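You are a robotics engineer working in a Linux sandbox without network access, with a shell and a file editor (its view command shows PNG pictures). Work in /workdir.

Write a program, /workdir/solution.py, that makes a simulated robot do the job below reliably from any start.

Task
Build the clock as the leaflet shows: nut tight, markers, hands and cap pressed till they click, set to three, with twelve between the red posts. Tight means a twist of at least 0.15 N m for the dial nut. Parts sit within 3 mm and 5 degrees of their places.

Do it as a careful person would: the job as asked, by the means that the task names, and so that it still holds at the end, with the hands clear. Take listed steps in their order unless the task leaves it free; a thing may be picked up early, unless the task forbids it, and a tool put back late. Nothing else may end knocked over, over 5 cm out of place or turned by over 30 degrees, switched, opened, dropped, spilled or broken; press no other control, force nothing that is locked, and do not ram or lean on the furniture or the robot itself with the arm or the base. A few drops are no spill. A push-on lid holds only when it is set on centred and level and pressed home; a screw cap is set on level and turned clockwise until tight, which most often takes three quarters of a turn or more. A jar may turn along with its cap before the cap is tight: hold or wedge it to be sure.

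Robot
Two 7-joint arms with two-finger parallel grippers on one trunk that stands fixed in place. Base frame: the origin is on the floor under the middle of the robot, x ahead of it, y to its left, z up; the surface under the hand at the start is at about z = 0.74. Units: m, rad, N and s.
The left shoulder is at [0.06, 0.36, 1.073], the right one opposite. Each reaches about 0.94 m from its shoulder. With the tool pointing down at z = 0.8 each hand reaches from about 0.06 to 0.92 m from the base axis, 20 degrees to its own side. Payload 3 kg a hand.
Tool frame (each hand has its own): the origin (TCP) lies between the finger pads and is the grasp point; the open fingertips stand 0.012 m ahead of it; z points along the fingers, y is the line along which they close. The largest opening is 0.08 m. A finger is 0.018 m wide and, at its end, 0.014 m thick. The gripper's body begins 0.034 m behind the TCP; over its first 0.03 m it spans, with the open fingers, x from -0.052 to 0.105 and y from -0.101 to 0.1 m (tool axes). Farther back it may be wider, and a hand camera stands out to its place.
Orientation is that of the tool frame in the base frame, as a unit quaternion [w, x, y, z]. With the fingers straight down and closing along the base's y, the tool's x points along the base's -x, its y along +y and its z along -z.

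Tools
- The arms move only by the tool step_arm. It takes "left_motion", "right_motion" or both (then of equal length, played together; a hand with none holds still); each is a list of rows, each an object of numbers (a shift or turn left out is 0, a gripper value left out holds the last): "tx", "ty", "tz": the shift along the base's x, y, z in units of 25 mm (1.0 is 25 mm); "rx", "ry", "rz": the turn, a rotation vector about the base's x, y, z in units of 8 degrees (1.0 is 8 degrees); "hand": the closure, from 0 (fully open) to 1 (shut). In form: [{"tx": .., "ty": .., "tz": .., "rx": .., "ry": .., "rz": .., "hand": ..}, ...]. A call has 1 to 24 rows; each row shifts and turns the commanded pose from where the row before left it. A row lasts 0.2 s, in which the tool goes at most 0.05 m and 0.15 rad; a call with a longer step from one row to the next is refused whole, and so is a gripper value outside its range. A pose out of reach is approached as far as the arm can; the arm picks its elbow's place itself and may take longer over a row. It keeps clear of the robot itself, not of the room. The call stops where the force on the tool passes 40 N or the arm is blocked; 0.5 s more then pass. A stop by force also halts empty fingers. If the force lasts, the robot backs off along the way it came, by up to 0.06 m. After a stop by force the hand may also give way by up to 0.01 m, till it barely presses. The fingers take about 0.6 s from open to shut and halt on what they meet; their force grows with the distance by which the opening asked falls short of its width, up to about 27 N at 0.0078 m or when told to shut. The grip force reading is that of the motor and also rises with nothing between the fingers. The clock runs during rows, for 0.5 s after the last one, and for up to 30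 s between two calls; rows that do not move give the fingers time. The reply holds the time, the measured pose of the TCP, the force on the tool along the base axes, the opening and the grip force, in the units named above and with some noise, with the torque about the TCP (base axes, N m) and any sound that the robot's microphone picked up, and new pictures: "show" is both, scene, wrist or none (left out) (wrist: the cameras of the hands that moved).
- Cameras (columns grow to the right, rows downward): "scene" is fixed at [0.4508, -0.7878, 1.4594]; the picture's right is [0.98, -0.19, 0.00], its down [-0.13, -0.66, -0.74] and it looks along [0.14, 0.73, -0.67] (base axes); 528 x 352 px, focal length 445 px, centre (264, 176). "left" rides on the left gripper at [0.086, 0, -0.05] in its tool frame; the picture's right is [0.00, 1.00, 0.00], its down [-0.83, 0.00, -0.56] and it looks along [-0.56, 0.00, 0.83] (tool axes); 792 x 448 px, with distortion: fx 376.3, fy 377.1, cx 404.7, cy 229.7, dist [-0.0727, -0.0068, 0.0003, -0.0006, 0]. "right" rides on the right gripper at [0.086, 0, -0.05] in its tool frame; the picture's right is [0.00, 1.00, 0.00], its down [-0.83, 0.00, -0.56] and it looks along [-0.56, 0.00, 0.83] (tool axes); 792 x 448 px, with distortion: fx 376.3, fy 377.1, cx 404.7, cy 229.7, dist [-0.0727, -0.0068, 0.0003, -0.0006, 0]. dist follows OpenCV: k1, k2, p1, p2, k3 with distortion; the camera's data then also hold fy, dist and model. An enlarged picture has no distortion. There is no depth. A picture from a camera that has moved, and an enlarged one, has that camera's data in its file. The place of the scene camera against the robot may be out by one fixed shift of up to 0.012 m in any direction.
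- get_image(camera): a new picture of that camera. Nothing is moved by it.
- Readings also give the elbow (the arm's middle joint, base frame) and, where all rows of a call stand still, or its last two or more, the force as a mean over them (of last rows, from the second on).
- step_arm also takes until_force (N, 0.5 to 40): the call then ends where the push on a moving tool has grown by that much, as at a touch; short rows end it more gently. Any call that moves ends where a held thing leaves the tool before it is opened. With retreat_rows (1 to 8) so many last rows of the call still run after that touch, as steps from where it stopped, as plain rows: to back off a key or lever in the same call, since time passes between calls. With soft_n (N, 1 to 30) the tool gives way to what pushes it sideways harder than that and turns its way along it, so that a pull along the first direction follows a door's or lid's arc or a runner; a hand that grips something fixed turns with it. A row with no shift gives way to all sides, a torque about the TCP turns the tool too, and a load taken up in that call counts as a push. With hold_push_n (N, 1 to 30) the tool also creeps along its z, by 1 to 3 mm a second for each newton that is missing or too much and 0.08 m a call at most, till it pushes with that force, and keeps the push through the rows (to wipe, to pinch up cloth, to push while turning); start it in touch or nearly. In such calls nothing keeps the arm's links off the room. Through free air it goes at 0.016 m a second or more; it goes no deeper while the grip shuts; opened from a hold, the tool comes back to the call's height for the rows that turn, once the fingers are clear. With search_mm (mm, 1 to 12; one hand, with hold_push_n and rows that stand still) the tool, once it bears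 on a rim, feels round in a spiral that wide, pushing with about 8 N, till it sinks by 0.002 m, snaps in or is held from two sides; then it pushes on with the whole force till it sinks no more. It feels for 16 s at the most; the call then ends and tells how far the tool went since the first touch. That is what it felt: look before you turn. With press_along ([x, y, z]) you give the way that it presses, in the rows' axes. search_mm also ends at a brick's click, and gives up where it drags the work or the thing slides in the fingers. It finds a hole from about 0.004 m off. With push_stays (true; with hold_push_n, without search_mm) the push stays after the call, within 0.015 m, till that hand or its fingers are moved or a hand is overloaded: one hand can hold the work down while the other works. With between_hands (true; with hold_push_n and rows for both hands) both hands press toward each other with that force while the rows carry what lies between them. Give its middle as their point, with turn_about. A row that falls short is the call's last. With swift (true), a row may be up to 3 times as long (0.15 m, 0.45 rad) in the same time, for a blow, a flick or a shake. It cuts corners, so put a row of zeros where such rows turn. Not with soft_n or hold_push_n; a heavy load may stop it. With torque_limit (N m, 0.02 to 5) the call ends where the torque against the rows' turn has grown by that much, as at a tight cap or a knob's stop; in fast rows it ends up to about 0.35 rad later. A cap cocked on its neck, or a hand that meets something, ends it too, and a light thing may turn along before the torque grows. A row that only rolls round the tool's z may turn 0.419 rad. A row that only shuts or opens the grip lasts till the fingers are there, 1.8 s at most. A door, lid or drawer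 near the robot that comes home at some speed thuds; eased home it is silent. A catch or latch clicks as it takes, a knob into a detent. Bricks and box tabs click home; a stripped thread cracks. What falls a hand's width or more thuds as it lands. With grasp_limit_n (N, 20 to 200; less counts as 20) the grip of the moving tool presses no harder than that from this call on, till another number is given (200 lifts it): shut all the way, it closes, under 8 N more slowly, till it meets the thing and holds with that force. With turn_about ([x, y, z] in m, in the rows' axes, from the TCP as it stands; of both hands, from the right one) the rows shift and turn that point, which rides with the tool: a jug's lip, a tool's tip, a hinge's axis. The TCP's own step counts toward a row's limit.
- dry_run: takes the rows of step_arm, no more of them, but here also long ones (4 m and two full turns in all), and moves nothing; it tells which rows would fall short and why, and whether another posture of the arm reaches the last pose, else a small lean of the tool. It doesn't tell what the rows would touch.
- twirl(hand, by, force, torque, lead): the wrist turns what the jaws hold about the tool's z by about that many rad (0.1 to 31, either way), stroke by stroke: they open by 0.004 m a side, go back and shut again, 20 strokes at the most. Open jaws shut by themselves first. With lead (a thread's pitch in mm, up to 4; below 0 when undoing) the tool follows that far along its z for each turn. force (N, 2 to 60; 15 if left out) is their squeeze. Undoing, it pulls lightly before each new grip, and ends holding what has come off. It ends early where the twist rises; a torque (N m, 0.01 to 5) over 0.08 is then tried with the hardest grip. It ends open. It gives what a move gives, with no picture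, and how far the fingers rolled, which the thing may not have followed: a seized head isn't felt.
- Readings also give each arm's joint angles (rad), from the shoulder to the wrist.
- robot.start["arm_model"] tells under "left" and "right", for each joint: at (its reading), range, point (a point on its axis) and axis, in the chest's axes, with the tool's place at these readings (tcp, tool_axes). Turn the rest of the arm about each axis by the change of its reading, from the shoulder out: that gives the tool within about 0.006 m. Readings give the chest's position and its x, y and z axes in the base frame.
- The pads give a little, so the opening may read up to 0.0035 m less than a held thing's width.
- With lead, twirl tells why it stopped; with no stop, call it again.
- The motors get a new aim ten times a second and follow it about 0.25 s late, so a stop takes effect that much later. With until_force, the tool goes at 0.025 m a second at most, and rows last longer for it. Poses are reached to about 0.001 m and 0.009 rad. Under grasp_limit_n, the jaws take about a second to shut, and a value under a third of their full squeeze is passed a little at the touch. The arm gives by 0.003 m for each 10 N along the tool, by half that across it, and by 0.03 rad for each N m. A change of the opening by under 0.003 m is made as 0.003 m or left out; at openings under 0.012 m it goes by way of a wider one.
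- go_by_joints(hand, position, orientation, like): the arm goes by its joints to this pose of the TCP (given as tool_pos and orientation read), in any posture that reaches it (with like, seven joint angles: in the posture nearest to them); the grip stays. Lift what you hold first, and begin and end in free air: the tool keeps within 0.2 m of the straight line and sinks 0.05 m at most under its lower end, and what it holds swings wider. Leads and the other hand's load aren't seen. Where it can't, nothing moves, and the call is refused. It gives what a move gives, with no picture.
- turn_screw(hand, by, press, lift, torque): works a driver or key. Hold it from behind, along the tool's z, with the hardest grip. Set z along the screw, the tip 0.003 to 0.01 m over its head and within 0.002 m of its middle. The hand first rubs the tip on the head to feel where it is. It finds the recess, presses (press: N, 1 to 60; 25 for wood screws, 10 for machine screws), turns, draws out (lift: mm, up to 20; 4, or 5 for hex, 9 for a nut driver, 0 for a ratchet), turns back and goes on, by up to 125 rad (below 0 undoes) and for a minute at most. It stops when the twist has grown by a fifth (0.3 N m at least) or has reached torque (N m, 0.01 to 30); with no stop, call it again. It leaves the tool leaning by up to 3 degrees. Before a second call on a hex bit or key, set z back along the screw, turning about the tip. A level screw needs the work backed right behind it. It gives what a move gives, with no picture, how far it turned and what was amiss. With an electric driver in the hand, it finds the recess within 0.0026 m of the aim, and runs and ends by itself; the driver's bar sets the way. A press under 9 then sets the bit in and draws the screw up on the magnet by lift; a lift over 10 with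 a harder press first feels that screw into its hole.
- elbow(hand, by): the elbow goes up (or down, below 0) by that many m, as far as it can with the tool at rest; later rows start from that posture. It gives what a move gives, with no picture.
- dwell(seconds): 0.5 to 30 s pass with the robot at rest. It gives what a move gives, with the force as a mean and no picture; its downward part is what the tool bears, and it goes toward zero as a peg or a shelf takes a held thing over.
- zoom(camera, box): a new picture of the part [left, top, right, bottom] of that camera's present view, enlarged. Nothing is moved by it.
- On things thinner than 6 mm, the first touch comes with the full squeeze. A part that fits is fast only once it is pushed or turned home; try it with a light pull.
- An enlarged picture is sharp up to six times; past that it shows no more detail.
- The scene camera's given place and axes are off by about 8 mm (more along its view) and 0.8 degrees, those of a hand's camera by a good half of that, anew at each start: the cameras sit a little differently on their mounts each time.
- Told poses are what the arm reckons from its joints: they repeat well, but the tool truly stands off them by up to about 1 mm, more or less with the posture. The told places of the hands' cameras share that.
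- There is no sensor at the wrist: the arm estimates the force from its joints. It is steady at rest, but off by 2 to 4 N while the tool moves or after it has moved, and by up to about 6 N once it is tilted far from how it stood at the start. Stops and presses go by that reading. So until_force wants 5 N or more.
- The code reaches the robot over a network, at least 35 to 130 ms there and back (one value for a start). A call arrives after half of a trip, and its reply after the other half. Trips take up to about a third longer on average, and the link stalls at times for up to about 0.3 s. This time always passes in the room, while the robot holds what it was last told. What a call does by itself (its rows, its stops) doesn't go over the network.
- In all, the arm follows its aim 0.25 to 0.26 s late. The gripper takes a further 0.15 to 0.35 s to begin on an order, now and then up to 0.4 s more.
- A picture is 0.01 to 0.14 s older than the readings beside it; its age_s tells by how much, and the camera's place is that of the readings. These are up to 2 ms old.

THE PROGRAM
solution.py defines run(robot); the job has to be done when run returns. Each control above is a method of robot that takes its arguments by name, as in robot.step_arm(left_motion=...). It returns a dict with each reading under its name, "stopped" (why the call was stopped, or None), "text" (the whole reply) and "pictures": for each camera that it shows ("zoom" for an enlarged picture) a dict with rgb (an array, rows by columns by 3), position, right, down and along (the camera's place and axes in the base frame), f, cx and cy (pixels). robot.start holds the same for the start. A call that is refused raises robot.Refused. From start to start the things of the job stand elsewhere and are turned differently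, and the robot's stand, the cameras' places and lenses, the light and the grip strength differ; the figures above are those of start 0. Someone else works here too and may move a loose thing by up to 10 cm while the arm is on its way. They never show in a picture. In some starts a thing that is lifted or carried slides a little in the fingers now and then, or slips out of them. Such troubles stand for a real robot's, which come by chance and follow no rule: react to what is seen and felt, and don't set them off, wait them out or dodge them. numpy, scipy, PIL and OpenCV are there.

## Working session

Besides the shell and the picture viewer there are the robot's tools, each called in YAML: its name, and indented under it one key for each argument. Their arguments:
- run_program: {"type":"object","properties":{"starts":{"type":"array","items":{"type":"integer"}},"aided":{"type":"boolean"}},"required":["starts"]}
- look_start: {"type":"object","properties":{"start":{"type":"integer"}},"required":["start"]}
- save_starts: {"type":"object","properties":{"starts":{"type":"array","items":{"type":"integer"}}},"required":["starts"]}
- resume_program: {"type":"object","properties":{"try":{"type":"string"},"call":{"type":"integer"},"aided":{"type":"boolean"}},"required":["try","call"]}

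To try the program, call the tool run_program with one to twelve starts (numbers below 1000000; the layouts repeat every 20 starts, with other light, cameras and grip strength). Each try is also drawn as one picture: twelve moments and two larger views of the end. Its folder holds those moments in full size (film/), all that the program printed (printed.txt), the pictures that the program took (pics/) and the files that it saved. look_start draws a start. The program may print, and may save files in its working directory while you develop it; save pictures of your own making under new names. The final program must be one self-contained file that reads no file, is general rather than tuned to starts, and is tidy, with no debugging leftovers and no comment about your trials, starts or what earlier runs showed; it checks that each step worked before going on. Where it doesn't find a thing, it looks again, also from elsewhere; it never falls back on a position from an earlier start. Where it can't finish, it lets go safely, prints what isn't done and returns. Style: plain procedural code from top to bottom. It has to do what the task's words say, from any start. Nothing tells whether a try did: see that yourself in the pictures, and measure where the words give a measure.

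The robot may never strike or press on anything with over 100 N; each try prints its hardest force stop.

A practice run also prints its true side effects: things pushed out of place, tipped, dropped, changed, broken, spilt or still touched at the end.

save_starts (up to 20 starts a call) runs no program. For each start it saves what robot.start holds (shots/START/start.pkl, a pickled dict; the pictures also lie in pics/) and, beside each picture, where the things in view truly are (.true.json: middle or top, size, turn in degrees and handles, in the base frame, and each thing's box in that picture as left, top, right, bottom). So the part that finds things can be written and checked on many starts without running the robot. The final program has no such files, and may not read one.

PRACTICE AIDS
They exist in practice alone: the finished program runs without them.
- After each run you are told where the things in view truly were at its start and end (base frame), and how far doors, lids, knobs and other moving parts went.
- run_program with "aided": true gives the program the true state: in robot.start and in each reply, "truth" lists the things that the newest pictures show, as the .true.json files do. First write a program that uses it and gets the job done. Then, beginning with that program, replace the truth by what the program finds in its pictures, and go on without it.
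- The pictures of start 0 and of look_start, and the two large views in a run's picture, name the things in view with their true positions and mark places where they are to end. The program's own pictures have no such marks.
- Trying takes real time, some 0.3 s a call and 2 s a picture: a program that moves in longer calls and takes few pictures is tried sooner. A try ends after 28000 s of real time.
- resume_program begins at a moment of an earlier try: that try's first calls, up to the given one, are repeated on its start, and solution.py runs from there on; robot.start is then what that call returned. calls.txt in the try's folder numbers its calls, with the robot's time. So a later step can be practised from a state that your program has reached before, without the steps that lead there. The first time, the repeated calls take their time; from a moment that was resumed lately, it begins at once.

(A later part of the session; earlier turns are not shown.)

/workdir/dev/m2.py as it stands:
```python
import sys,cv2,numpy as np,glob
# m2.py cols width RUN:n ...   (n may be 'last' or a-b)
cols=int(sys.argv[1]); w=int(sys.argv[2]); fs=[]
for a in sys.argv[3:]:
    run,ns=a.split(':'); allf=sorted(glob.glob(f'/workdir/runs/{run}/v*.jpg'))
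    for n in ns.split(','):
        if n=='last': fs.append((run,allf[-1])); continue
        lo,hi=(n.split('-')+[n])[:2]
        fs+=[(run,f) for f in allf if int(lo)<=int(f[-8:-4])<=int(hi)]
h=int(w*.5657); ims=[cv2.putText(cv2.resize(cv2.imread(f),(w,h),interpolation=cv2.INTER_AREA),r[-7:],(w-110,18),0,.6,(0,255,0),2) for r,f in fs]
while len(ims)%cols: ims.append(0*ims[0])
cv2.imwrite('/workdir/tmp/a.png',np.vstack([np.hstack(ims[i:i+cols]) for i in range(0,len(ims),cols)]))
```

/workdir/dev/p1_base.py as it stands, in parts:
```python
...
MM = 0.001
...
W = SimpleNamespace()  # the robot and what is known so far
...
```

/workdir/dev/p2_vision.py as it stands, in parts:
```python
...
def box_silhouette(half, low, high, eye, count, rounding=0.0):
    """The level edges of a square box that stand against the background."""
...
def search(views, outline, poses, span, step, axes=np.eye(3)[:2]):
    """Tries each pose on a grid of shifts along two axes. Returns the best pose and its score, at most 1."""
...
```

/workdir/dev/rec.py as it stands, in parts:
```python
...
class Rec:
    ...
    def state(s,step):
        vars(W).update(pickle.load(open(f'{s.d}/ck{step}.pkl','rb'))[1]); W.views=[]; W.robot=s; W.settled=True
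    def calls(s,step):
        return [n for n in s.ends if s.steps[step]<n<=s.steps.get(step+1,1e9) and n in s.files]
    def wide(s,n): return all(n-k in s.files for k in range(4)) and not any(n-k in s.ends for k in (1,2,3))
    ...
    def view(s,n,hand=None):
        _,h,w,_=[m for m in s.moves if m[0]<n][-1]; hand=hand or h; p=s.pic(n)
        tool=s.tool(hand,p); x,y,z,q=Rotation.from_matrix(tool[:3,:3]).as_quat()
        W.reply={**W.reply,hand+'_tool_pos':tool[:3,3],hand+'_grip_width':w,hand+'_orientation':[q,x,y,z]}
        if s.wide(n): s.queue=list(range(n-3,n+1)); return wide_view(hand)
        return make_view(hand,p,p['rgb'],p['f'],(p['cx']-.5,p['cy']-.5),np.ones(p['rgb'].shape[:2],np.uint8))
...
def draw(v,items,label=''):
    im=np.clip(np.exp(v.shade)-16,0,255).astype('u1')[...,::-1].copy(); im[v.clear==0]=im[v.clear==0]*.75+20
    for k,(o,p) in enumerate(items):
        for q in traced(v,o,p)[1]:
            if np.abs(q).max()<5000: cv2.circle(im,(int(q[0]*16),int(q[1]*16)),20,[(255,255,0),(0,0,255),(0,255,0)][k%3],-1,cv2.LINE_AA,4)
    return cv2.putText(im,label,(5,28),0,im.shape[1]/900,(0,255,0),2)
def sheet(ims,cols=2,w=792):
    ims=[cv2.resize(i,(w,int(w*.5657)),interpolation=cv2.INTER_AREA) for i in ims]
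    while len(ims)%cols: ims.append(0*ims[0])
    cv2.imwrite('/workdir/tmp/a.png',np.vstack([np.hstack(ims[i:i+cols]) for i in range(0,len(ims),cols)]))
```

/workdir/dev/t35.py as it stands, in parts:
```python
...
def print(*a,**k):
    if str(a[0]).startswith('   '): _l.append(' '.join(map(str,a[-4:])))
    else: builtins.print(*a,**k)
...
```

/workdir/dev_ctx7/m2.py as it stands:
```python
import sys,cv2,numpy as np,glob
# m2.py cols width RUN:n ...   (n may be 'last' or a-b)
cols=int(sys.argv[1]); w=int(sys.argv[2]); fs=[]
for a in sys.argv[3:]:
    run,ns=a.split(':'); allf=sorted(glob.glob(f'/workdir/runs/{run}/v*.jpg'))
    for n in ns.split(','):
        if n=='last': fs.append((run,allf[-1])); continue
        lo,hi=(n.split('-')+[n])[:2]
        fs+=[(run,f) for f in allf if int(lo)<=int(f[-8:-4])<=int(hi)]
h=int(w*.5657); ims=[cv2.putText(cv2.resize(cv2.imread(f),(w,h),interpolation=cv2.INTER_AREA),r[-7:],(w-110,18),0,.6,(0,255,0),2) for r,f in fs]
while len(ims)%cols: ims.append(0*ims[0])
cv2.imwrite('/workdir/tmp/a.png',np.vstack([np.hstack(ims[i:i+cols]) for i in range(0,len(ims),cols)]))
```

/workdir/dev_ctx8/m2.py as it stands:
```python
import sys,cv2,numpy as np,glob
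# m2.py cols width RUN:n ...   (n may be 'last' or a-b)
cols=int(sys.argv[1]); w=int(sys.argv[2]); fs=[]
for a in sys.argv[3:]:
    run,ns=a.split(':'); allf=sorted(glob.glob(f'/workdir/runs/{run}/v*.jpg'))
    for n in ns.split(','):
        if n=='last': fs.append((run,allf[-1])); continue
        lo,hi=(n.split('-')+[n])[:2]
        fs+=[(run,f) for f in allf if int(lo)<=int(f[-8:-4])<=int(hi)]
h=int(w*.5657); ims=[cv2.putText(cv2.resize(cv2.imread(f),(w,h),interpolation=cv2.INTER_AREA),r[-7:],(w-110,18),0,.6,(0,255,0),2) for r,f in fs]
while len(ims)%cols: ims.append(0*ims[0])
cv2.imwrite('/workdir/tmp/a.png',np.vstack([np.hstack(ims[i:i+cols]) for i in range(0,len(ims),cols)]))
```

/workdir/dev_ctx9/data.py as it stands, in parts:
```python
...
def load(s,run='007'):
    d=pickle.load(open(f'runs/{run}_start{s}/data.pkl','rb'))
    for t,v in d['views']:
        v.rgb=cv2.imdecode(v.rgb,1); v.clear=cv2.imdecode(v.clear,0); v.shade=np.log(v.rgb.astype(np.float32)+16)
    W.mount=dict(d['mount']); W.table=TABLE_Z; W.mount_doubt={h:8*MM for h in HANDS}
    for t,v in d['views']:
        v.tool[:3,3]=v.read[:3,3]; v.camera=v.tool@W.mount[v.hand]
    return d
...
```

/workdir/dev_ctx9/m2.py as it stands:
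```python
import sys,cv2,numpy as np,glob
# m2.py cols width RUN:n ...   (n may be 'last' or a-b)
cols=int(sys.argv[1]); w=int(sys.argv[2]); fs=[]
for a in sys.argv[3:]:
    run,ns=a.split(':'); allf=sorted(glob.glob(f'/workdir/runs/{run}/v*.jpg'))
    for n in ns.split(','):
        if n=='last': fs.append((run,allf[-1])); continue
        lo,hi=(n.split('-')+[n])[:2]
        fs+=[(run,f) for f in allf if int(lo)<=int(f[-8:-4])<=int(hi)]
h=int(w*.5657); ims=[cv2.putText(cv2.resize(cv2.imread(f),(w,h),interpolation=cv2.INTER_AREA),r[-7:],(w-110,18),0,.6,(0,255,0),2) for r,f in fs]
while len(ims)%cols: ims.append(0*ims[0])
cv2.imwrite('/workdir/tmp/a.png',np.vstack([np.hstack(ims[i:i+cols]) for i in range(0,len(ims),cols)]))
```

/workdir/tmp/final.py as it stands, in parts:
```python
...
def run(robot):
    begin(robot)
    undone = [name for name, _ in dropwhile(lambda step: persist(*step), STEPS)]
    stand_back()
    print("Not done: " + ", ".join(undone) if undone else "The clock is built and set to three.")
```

```bash
cd /workdir; f=runs/055_start128/log.txt; n=$(grep -n "slipped out" $f | cut -d: -f1); sed -n $((n-14)),$((n+3))p $f | cut -c1-210; echo ...; grep -n "stray\|Trouble\|== step 1[5-9]\|plan\|thud" $f | sed -n 2,200p | cut -c1-130 | awk 'NR<14 || /True|Trouble|step|plan/'; grep -B3 "passed its limit" $f | cut -c1-170 | head -8
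```

```text
  #616 t940 step_arm 1{'hand': 0.7250000000000001}  l [ 539.  -182.   832.2] F[1. 2. 0.] w20.4 
  #617 t941 step_arm 2  l [ 539.2 -181.5  880.5] F[0. 2. 2.] w20.4 
  #618 t944 step_arm 9  l [593.1 168.  880.7] F[ 1. -1.  1.] w20.4 
   part small marker [592.81 168.14 766.69] 0.93 True
  #621 t946 step_arm 2  l [593.1 167.9 801.1] F[0. 1. 1.] w20.4 
   part small marker [592.11 168.25 767.94] 0.94 True
  #624 t948 step_arm 1  l [592.5 167.7 785.2] F[-0. -0.  1.] w20.4 
  #625 t950 step_arm 7 {'until_force': 6.0} l [592.2 167.9 772.4] F[ 0. -0.  1.] w20.4 
  #626 t952 step_arm 1{'hand': 1.0}  l [592.2 167.9 772.5] F[ 0. -0.  1.] w10.4 
   grip [ 0.11 -0.01  4.54] 0 False
  #627 t953 step_arm 3  l [591.9 168.1 782.3] F[ 1. -1.  0.] w10.4 
  #628 t954 step_arm 3  l [591.8 168.7 880.1] F[1. 1. 0.] w10.4 
  #629 t956 step_arm 7  l [639.4 -73.4 880.5] F[1. 1. 0.] w10.4 
  #630 t957 step_arm 1  l [639.2 -74.2 876.3] F[0. 0. 1.] w0.0 
Trouble with the small marker 5: the small marker slipped out of the fingers
  #633 t961 step_arm 1{'hand': 0.9}  l [639.2 -74.1 876. ] F[0. 1. 1.] w8.1 
  #634 t962 step_arm 1  l [638.9 -73.9 880.2] F[ 0.  1. -0.] w8.1 
  #635 t963 step_arm 3  l [ 569.6 -130.6  955.3] F[0. 0. 0.] w8.1 
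...
515:== step 15 small marker 5 call 615 real 982 elbow y 0.32
530:Trouble with the small marker 5: the small marker slipped out of the fingers
554:   stray small marker [593.5   81.   758.61] [592.85  76.39 763.18] 0 -180 0.89 True
582:== step 16 small marker 6 call 695 real 1047 elbow y 0.30
609:== step 17 small marker 7 call 727 real 1072 elbow y 0.32
635:== step 18 small marker 8 call 753 real 1092 elbow y 0.29
645:   stray small marker [625.25 -91.29 764.19] [632.64 -84.54 751.25] 75 136 0.19 False
652:   stray small marker [ 541.51 -154.6   764.18] [ 526.09 -153.38  776.68] 13 -131 0.32 False
665:   stray small marker [669.07 -81.11 764.18] [672.03 -85.4  779.54] 80 17 0.3 False
674:   stray small marker [657.32 -44.14 764.21] [660.45 -38.73 761.09] 87 17 0.36 False
696:   stray small marker [666.12 -67.59 764.24] [656.28 -79.3  746.37] 94 -162 0.34 True
704:   stray small marker [476.5  -56.5  758.61] [472.84 -62.38 744.99] 73 108 0.28 False
713:   stray small marker [ 526.5  -459.5   758.61] [ 520.7  -448.43  757.52] 29 53 0.78 False
733:Trouble with the small marker 8: the small marker was not found
827:   stray small marker [402.    37.5  758.61] [410.68  28.52 740.78] 106 1 0.35 True
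836:   stray small marker [ 521.5  -471.    758.61] [ 525.61 -479.82  747.31] 15 -17 0.47 True
856:   stray small marker [398.   -84.   758.61] [403.02 -76.28 770.19] 104 0 0.31 True
857:Trouble with the small marker 8: the small marker was not found
881:Trouble with the small marker 8: a move was stopped: stopped in row 2 (left hand): the force on the tool passed its limit at 4
944:Trouble with the small marker 8: a move was stopped: stopped in row 2 (left hand): the force on the tool passed its limit at 4
998:Trouble with the small marker 8: a move was stopped: stopped in row 2 (left hand): the force on the tool passed its limit at 4
1071:   stray small marker [667.19 -67.46 764.24] [656.44 -76.94 747.68] 86 18 0.29 True
1095:   stray small marker [402.    34.   758.61] [410.43  27.59 741.37] 106 1 0.35 True
1117:   stray small marker [ 408.   -169.    758.61] [ 412.86 -181.7   749.04] 72 167 0.28 True
1118:Trouble with the small marker 8: the small marker was not found
1123:== step 19 end call 1568
  #1159 t1834 step_arm 1{'hand': 0.7250000000000001}  l [ 420.4  169.9 1020.7] F[ 0. -0. -2.] w20.4 
  #1160 t1837 step_arm 10  l [641.2 -93.5 880.1] F[0. 1. 1.] w20.4 
   part small marker [653.86 -87.68 768.76] 0.51 True
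  #1163 t1840 step_arm 2  l [653.7 -89.2 811.2] F[1. 2. 1.] w20.4  stopped in row 2 (left hand): the force on the tool passed its limit at 40 N (the readings are from aft
Trouble with the small marker 8: a move was stopped: stopped in row 2 (left hand): the force on the tool passed its limit at 40 N (the readings are from after the stop); 
--
  #1273 t1987 step_arm 16  l [ 656.7 -154.8  881.8] F[3. 0. 0.] w22.2 
  #1274 t1990 go_by_joints 0 [ 0.74  1.03 -0.05  0.94  0.05  1.17  1.74] l [ 656.6 -153.7  880.6] F[ 2.  0. -1.] w22.2 
```

View /workdir/runs/055_start128/film.png

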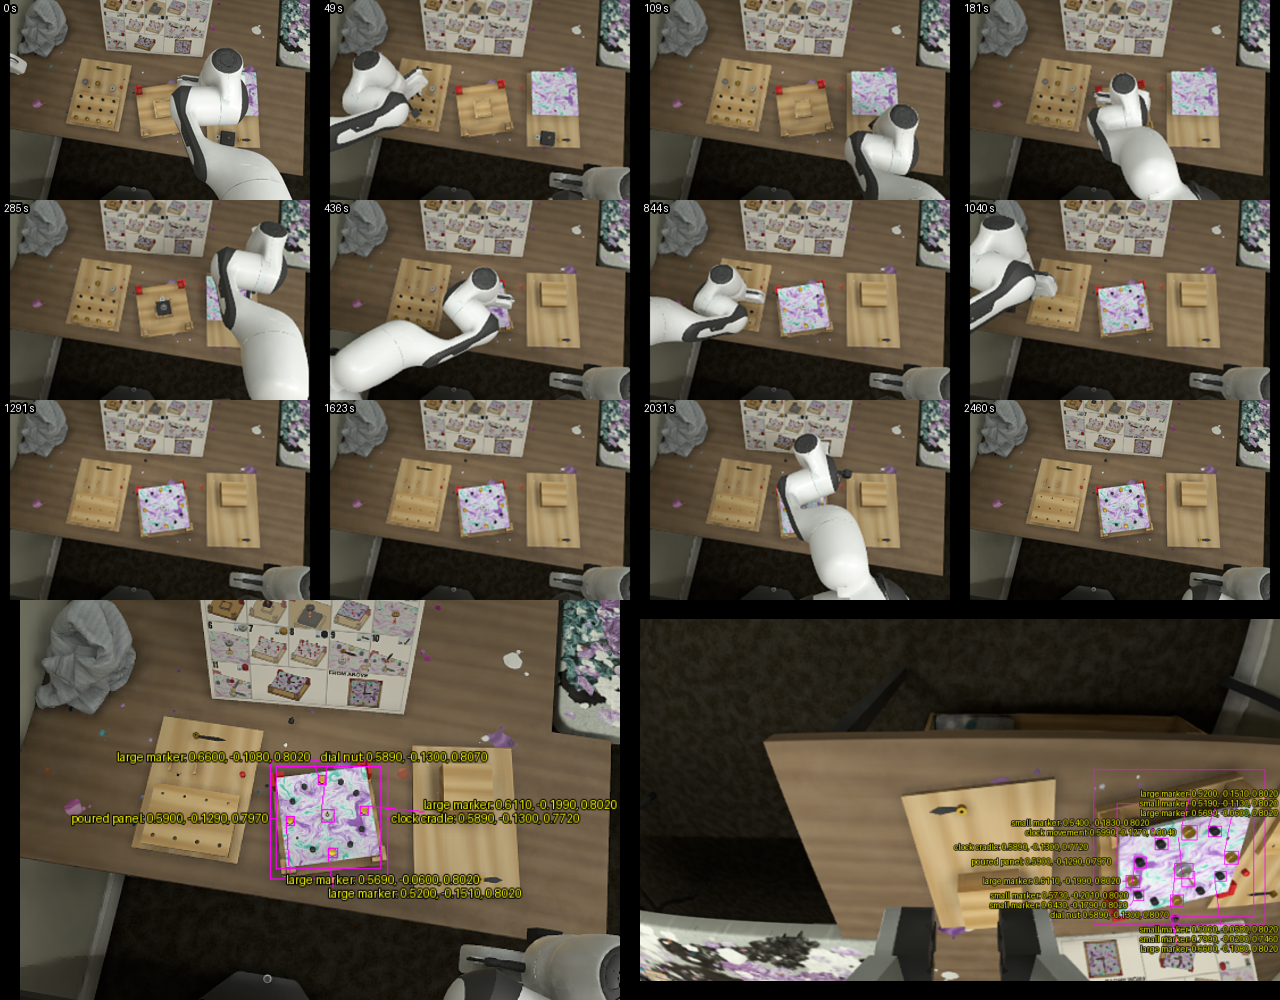

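```bash
cd /workdir; ls shots | tr '\n' ' '; python3 - <<'EOF'
import json,glob,collections
names=collections.Counter()
for f in glob.glob('shots/*/pics/*scene*.true.json')+glob.glob('shots/*/*scene*.true.json'):
    d=json.load(open(f))
    for t in (d if isinstance(d,list) else d.get('things',[])): names[t.get('name')]+=1
print(names)
import cv2,numpy as np
fs=[glob.glob(f'shots/{s}/**/*scene.png',recursive=True)[0] for s in range(20)]
ims=[cv2.putText(cv2.imread(f)[0:250,60:460].copy(),str(i),(5,20),0,.7,(0,255,0),2) for i,f in enumerate(fs)]
cv2.imwrite('tmp/a.png',np.vstack([np.hstack(ims[i:i+4]) for i in range(0,20,4)]))
EOF
```

```text
0 1 10 11 12 13 14 15 16 17 18 19 2 3 4 5 6 7 8 9 Counter({'small marker': 120, 'large marker': 80, 'clock cradle': 20, 'clock movement': 20, 'rubber washer': 20, 'poured panel': 20, 'brass washer': 20, 'dial nut': 20})
```

View /workdir/tmp/a.png

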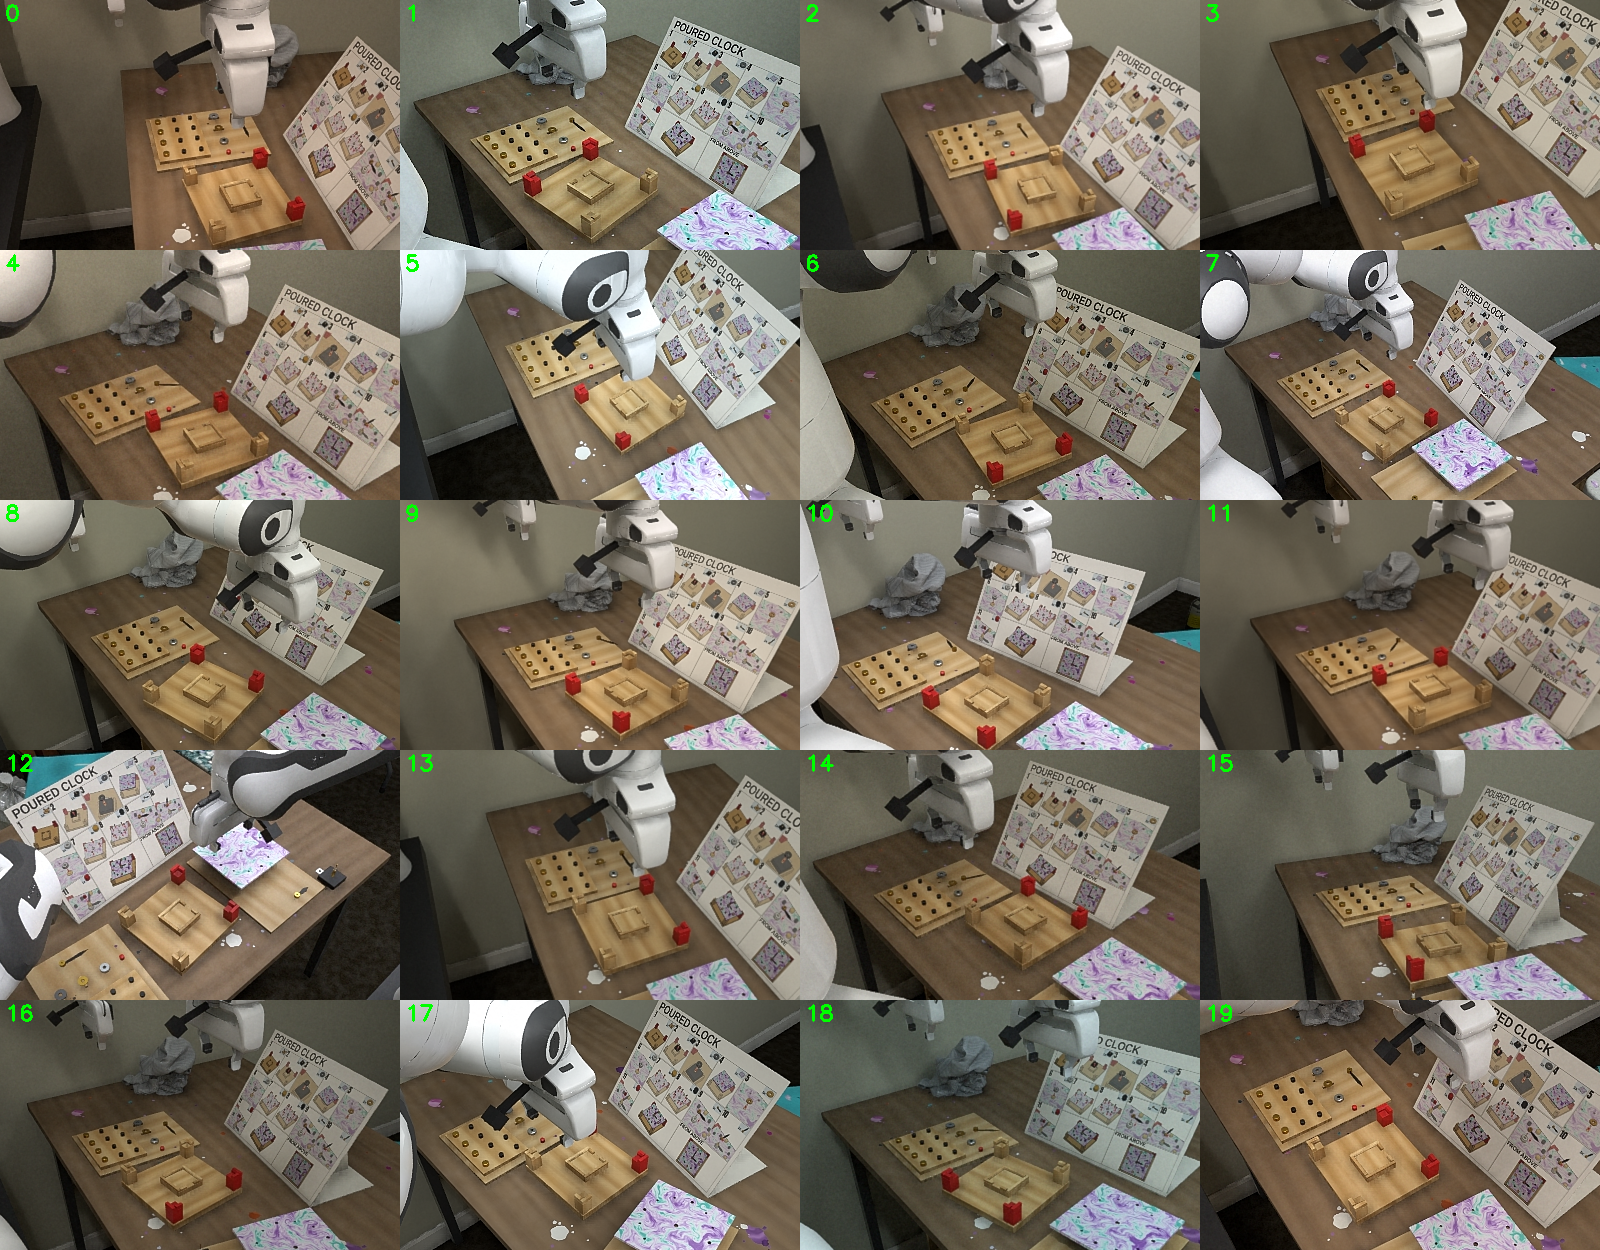

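```bash
cd /workdir; python3 - <<'EOF'
import glob,re,collections
C=collections.Counter(); N=0
for f in sorted(glob.glob('runs/0[2-5]*/log.txt')):
    t=open(f).read(); run=f.split('/')[1]
    if '== step 0' not in t or int(run[:3])<26: continue
    N+=1
    tr=re.findall(r'(?:TROUBLE|Trouble with the) (.*?): (.*)',t)
    last=re.findall(r'== step (\d+)',t)[-1]
    for k in set(re.sub(r' \d$','',a)+': '+b[:38] for a,b in tr): C[k]+=1
    sl=[a for a,b in tr if 'slipped' in b]
    if sl: print(run,last,sl)
print(N)
for k,v in C.most_common(): print(v,k)
EOF
```

```text
026_start21 22 ['rubber washer']
026_start27 22 ['rubber washer']
040_start58 23 ['rubber washer']
040_start64 23 ['large marker 1']
040_start65 23 ['minute hand']
040_start67 21 ['rubber washer']
040_start73 23 ['hour hand']
042_start67 23 ['rubber washer']
051_start106 5 ['movement']
051_start110 5 ['rubber washer', 'rubber washer', 'rubber washer']
055_start128 19 ['small marker 5']
63
6 rubber washer: the rubber washer slipped out of the f
6 rubber washer: the rubber washer was not found
6 rubber washer: the rubber washer does not lie flat in
5 movement: the movement could not be gripped
3 cap: the shaft is not where it was
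3 movement: the cradle is not where it was
3 last look at the clock: the minute hand does not point to 12
3 panel: the hands do not close on the panel
3 panel: the panel is not between the hands
2 cap: a move was stopped: stopped in row 6 (
2 dial nut: the dial nut does not come tight
2 minute hand: the minute hand was not found
2 movement: the cradle was not found
1 rubber washer: the left hand fell short of its goal
1 cap: the right hand fell short of its goal
1 cap: the left hand fell short of its goal
1 rubber washer: a turn was stopped: stopped (left hand
1 small marker: the small marker could not be gripped
1 large marker: the large marker could not be gripped
1 minute hand: the minute hand does not point as it s
1 dial nut: the left hand fell short of its goal
1 dial nut: a move was stopped: stopped in row 5 (
1 dial nut: a move was stopped: stopped in row 4 (
1 cap: the cap was not found
1 rubber washer: the rubber washer does not go on
1 movement: the right hand fell short of its goal
1 small marker: 34 is not a number from 1 to 30
1 small marker: the small marker is not in its place
1 hour hand: the hour hand is not to be made out in
1 hour hand: the right hand fell short of its goal
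1 last look at the clock: the hour hand does not point to 3
1 last look at the clock: a small marker is not in its place, a 
1 last look at the clock: a small marker is not in its place
1 large marker: the large marker slipped out of the fi
1 small marker: the small marker does not go on
1 minute hand: the minute hand slipped out of the fin
1 minute hand: the minute hand is not in its place
1 hour hand: the hour hand slipped out of the finge
1 dial nut: the dial nut could not be gripped
1 hour hand: the hour hand could not be gripped
1 calibrating the left camera: a move was stopped: stopped in row 1 (
1 panel: the left hand fell short of its goal
1 movement: the movement was not found
1 movement: a move was stopped: stopped in row 5 (
1 movement: the movement slipped out of the finger
1 rubber washer: the rubber washer is not to be made ou
1 small marker: a move was stopped: stopped in row 2 (
1 small marker: the small marker was not found
1 small marker: the small marker slipped out of the fi
1 panel: the cradle was not found
```

```bash
cd /workdir; sed -n 152,168p runs/055_start134/log.txt | cut -c1-220; ls runs/055_start134/v02[0-5]*.jpg | xargs -n1 basename | tr '\n' ' '; grep -h "   carried" runs/0[45]*/log.txt | awk '{print $NF}' | sort -n | awk '{a[NR]=$1} END{print a[1],a[2],a[3],a[5],a[10],a[int(NR*.1)],a[int(NR/2)],NR}'; python3 dev/m2.py 2 792 055_start134:216-232
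```

```text
  #228 t365 step_arm 15  l [552.1  55.2 853.3] F[-4. 16. -1.] w0.0 r [ 587.6 -147.2  852.5] F[  3. -16.  -0.] w80.1 
   carried [593.96 -47.19 855.92] [-0.09 -0.37  0.35] [0.29 0.11 1.89] 0.61
  #231 t369 step_arm 5  l [552.8  56.2 840.5] F[-5. 16.  0.] w0.0 r [ 587.4 -146.4  841.1] F[  4. -16.   1.] w80.1 
   carried [594.05 -46.78 843.3 ] [-0.    0.04 -0.27] [0.04 0.23 1.76] 0.61
  #234 t373 step_arm 9  l [552.8  56.3 817.5] F[-6. 18.  2.] w0.0 r [ 588.  -145.9  818.9] F[  4. -18.   4.] w79.8 
   carried [594.3  -46.75 821.23] [0.25 0.06 1.86] [-0.19 -0.09  1.86] 0.61
  #237 t377 step_arm 3  l [553.7  56.4 809.5] F[-2. 17. -2.] w0.0 r [ 585.6 -145.5  809.4] F[  1. -16.   0.] w80.1 
   carried [595.99 -45.71 815.56] [1.94 1.11 1.19] [-1.07  0.16  3.7 ] 0.28
  #240 t381 step_arm 6  l [550.8  59.2 810.9] F[-1.  2. -3.] w0.0 r [ 586.5 -147.9  809.4] F[ 0.  0. -1.] w79.8 
  #241 t383 step_arm 6  l [550.6  59.6 910.3] F[-2.  0. -2.] w0.0 r [ 586.9 -148.2  910.2] F[ 0. -1. -0.] w79.8 
Trouble with the panel: the panel is not between the hands
  #243 t387 step_arm 10  r [ 359.7 -440.6 1051.1] F[ 2. -1.  3.] w79.8 
  #244 t390 go_by_joints 0 [-0.26 -0.76 -0.01  2.8  -0.    1.1  -0.26] r [ 359.9 -440.1 1050.5] F[ 1. -1.  1.] w79.8 
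  #245 t392 step_arm 6  l [574.5 -41.  954.5] F[-0.  3. -1.] w0.0 
  #246 t393 step_arm 1  l [574.8 -41.1 960.4] F[-0.  2. -1.] w0.0 
  #247 t399 go_by_joints 0 [0.56 0.55 0.08 1.54 0.11 1.26 0.58] l [574.9 -40.8 960.6] F[ 1.  0. -0.] w0.0 
  #248 t400 step_arm 1  l [574.9 -40.5 954.1] F[0. 0. 1.] w0.0 
v0220.jpg v0223.jpg v0226.jpg v0227.jpg v0230.jpg v0233.jpg v0236.jpg v0239.jpg v0250.jpg v0256.jpg 0.28 0.39 0.4 0.42 0.51 0.59 0.71 393
```

View /workdir/tmp/a.png

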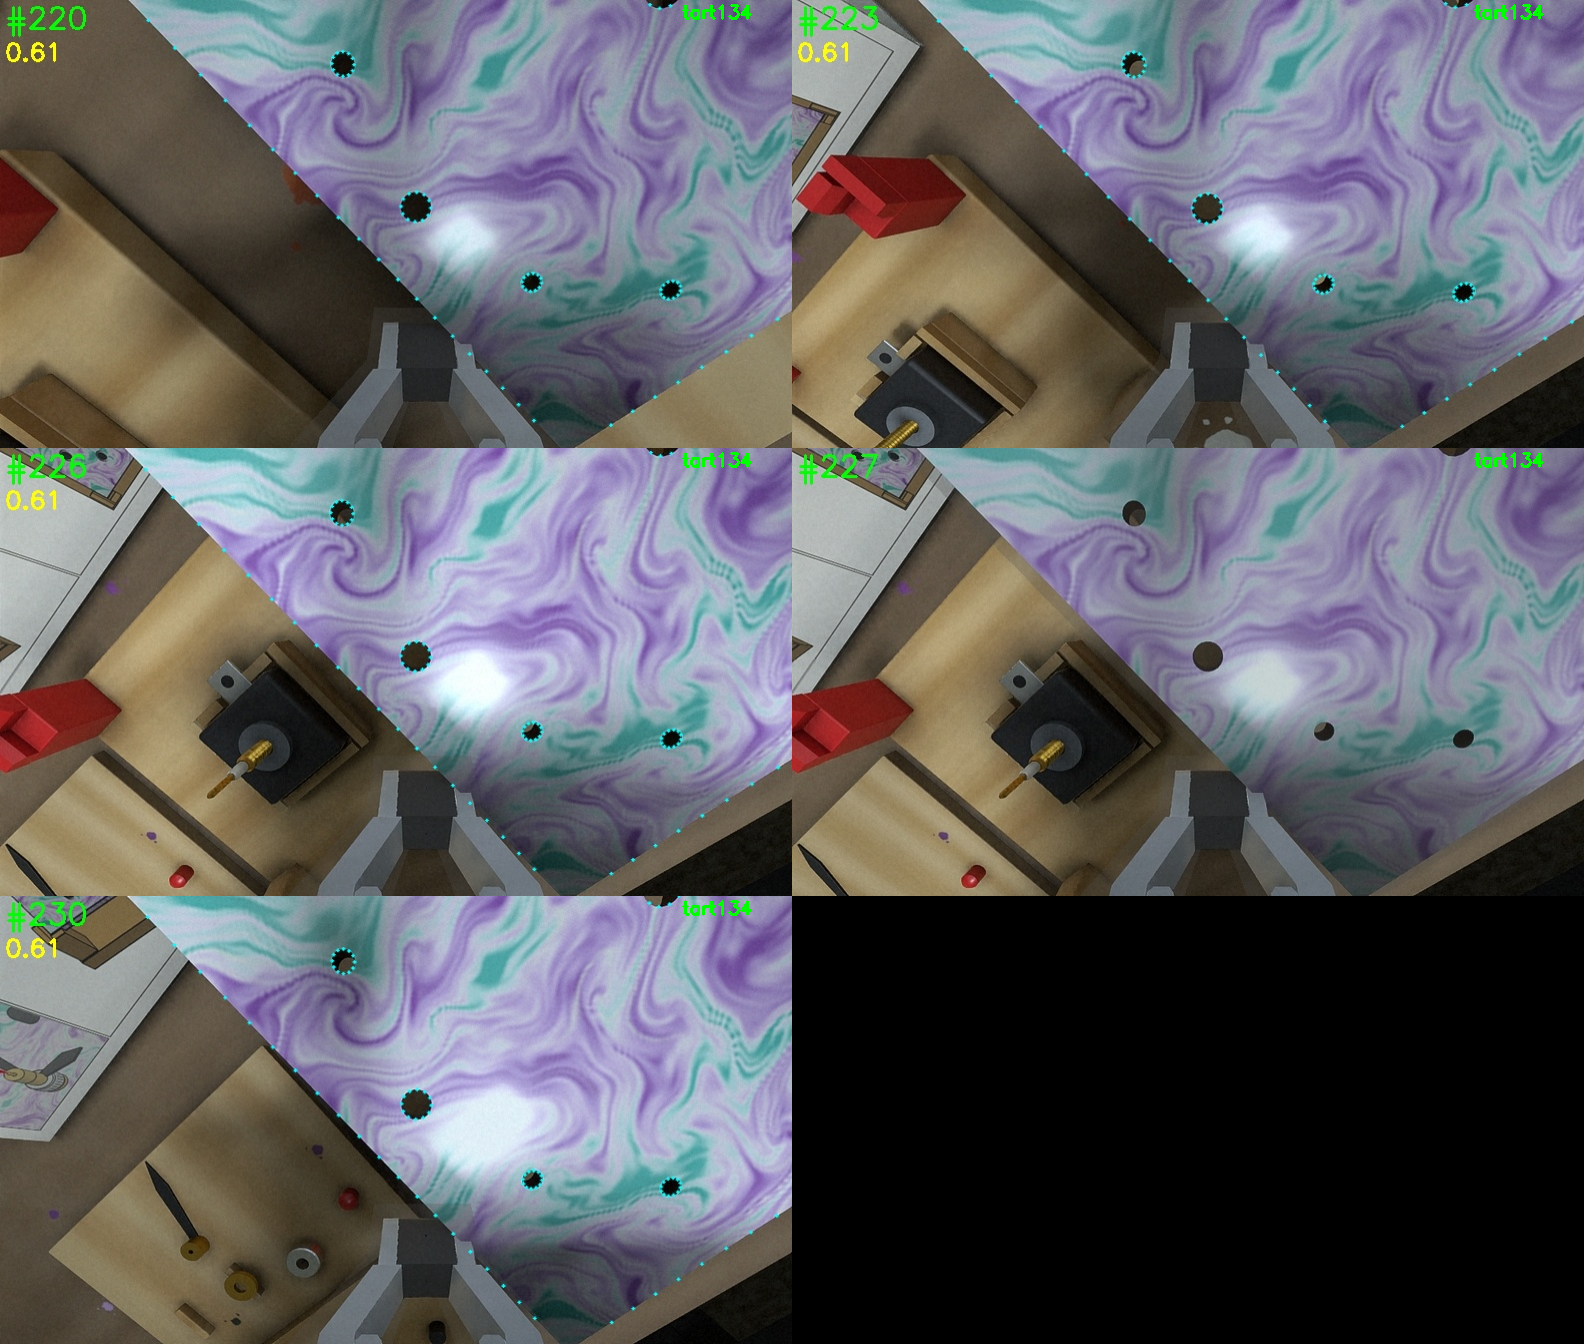

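```bash
cd /workdir; grep -h "   cradle \[" runs/0[45]*/log.txt | awk '{print $NF}' | sort -n | tr '\n' ' '; echo;  grep -h "   cradle again" runs/0[45]*/log.txt | awk '{print $NF}' | sort -n | tr '\n' ' '; cat > dev/t37.py <<'EOF'
exec(open('/workdir/dev/rec.py').read())
ims=[]
def base(half,top,eye): return box_silhouette(half,0,top,eye,12)
for run in ('055_start121','055_start136','055_start132','055_start139','047_start80','047_start82'):
    r=Rec(run); r.state(2)
    n=[n for n in r.calls(2) if not r.wide(n)][0]; v=r.view(n); r.state(3); c=W.cradle
    sc={(h,t):round(search([v],partial(base,h*MM,t*MM),[c],0.6*MM,0.3*MM)[1],2) for h in np.arange(98,116,.5) for t in (4,6,8,9,10,12,14)}
    best=sorted(sc,key=lambda k:-sc[k])[:4]; print(run,[(float(k[0]),k[1],float(sc[k])) for k in best])
    ims.append(draw(v,[(cradle_outline,c),(partial(base,best[0][0]*MM,best[0][1]*MM),c)]))
sheet(ims[:4])
EOF
python3 dev/t37.py
```

```text
0.26 0.35 0.36 0.37 0.37 0.38 0.4 0.4 0.43 0.43 0.43 0.43 0.44 0.45 0.45 0.58 0.67 0.69 0.75 0.75 0.77 0.77 0.77 0.8 0.83 0.83 0.83 0.83 0.84 0.86 0.89 0.89 0.9 0.9 0.92 0.92 0.92 0.92 0.92 0.92 0.92 0.92 0.92 0.92 0.93 0.93 0.93 0.93 0.93 0.93 0.93 0.93 0.94 0.94 0.94 0.94 0.94 0.94 0.95 0.95 0.95 0.95 0.95 0.95 0.95 0.95 0.95 0.95 0.95 0.96 0.96 0.96 0.96 0.96 0.96 0.96 0.96 0.96 0.97 0.97 0.97 0.97 0.97 0.97 0.97 0.97 0.97 0.97 0.97 0.97 0.97 0.97 0.97 0.97 0.97 0.97 0.98 0.98 0.98 0.98 0.98 0.98 0.98 0.98 0.98 0.98 0.98 0.98 0.98 0.99 0.99 0.99 0.99 0.99 0.99 1.0 1.0 1.0 1.0 1.0 1.0 1.0 1.0 1.0 1.0 1.0 1.0 1.0 
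0.5 0.62 0.63 0.79 0.81 0.84 0.86 0.86 0.86 0.87 0.88 0.88 0.88 0.88 0.88 0.88 0.88 0.89 0.89 0.91 0.91 0.91 0.92 0.92 0.92 0.92 0.92 0.93 0.93 0.93 0.94 0.94 0.95 0.95 0.95 0.95 0.96 0.96 0.96 0.96 0.97 0.98 0.98 0.98 0.99 0.99 1.0 055_start121 [(104.5, 14, 0.64), (105.0, 14, 0.63), (105.5, 14, 0.62), (104.0, 14, 0.6)]
055_start136 [(104.5, 14, 0.74), (105.0, 14, 0.68), (104.0, 14, 0.64), (105.5, 14, 0.63)]
055_start132 [(104.5, 14, 0.64), (105.0, 14, 0.64), (105.5, 14, 0.62), (104.0, 14, 0.59)]
055_start139 [(104.5, 14, 0.58), (105.5, 14, 0.58), (104.0, 14, 0.57), (105.0, 14, 0.57)]
047_start80 [(104.5, 14, 0.74), (105.0, 14, 0.69), (104.0, 14, 0.66), (105.5, 14, 0.63)]
047_start82 [(104.5, 14, 0.8), (105.0, 14, 0.75), (104.0, 14, 0.74), (105.5, 14, 0.66)]
```

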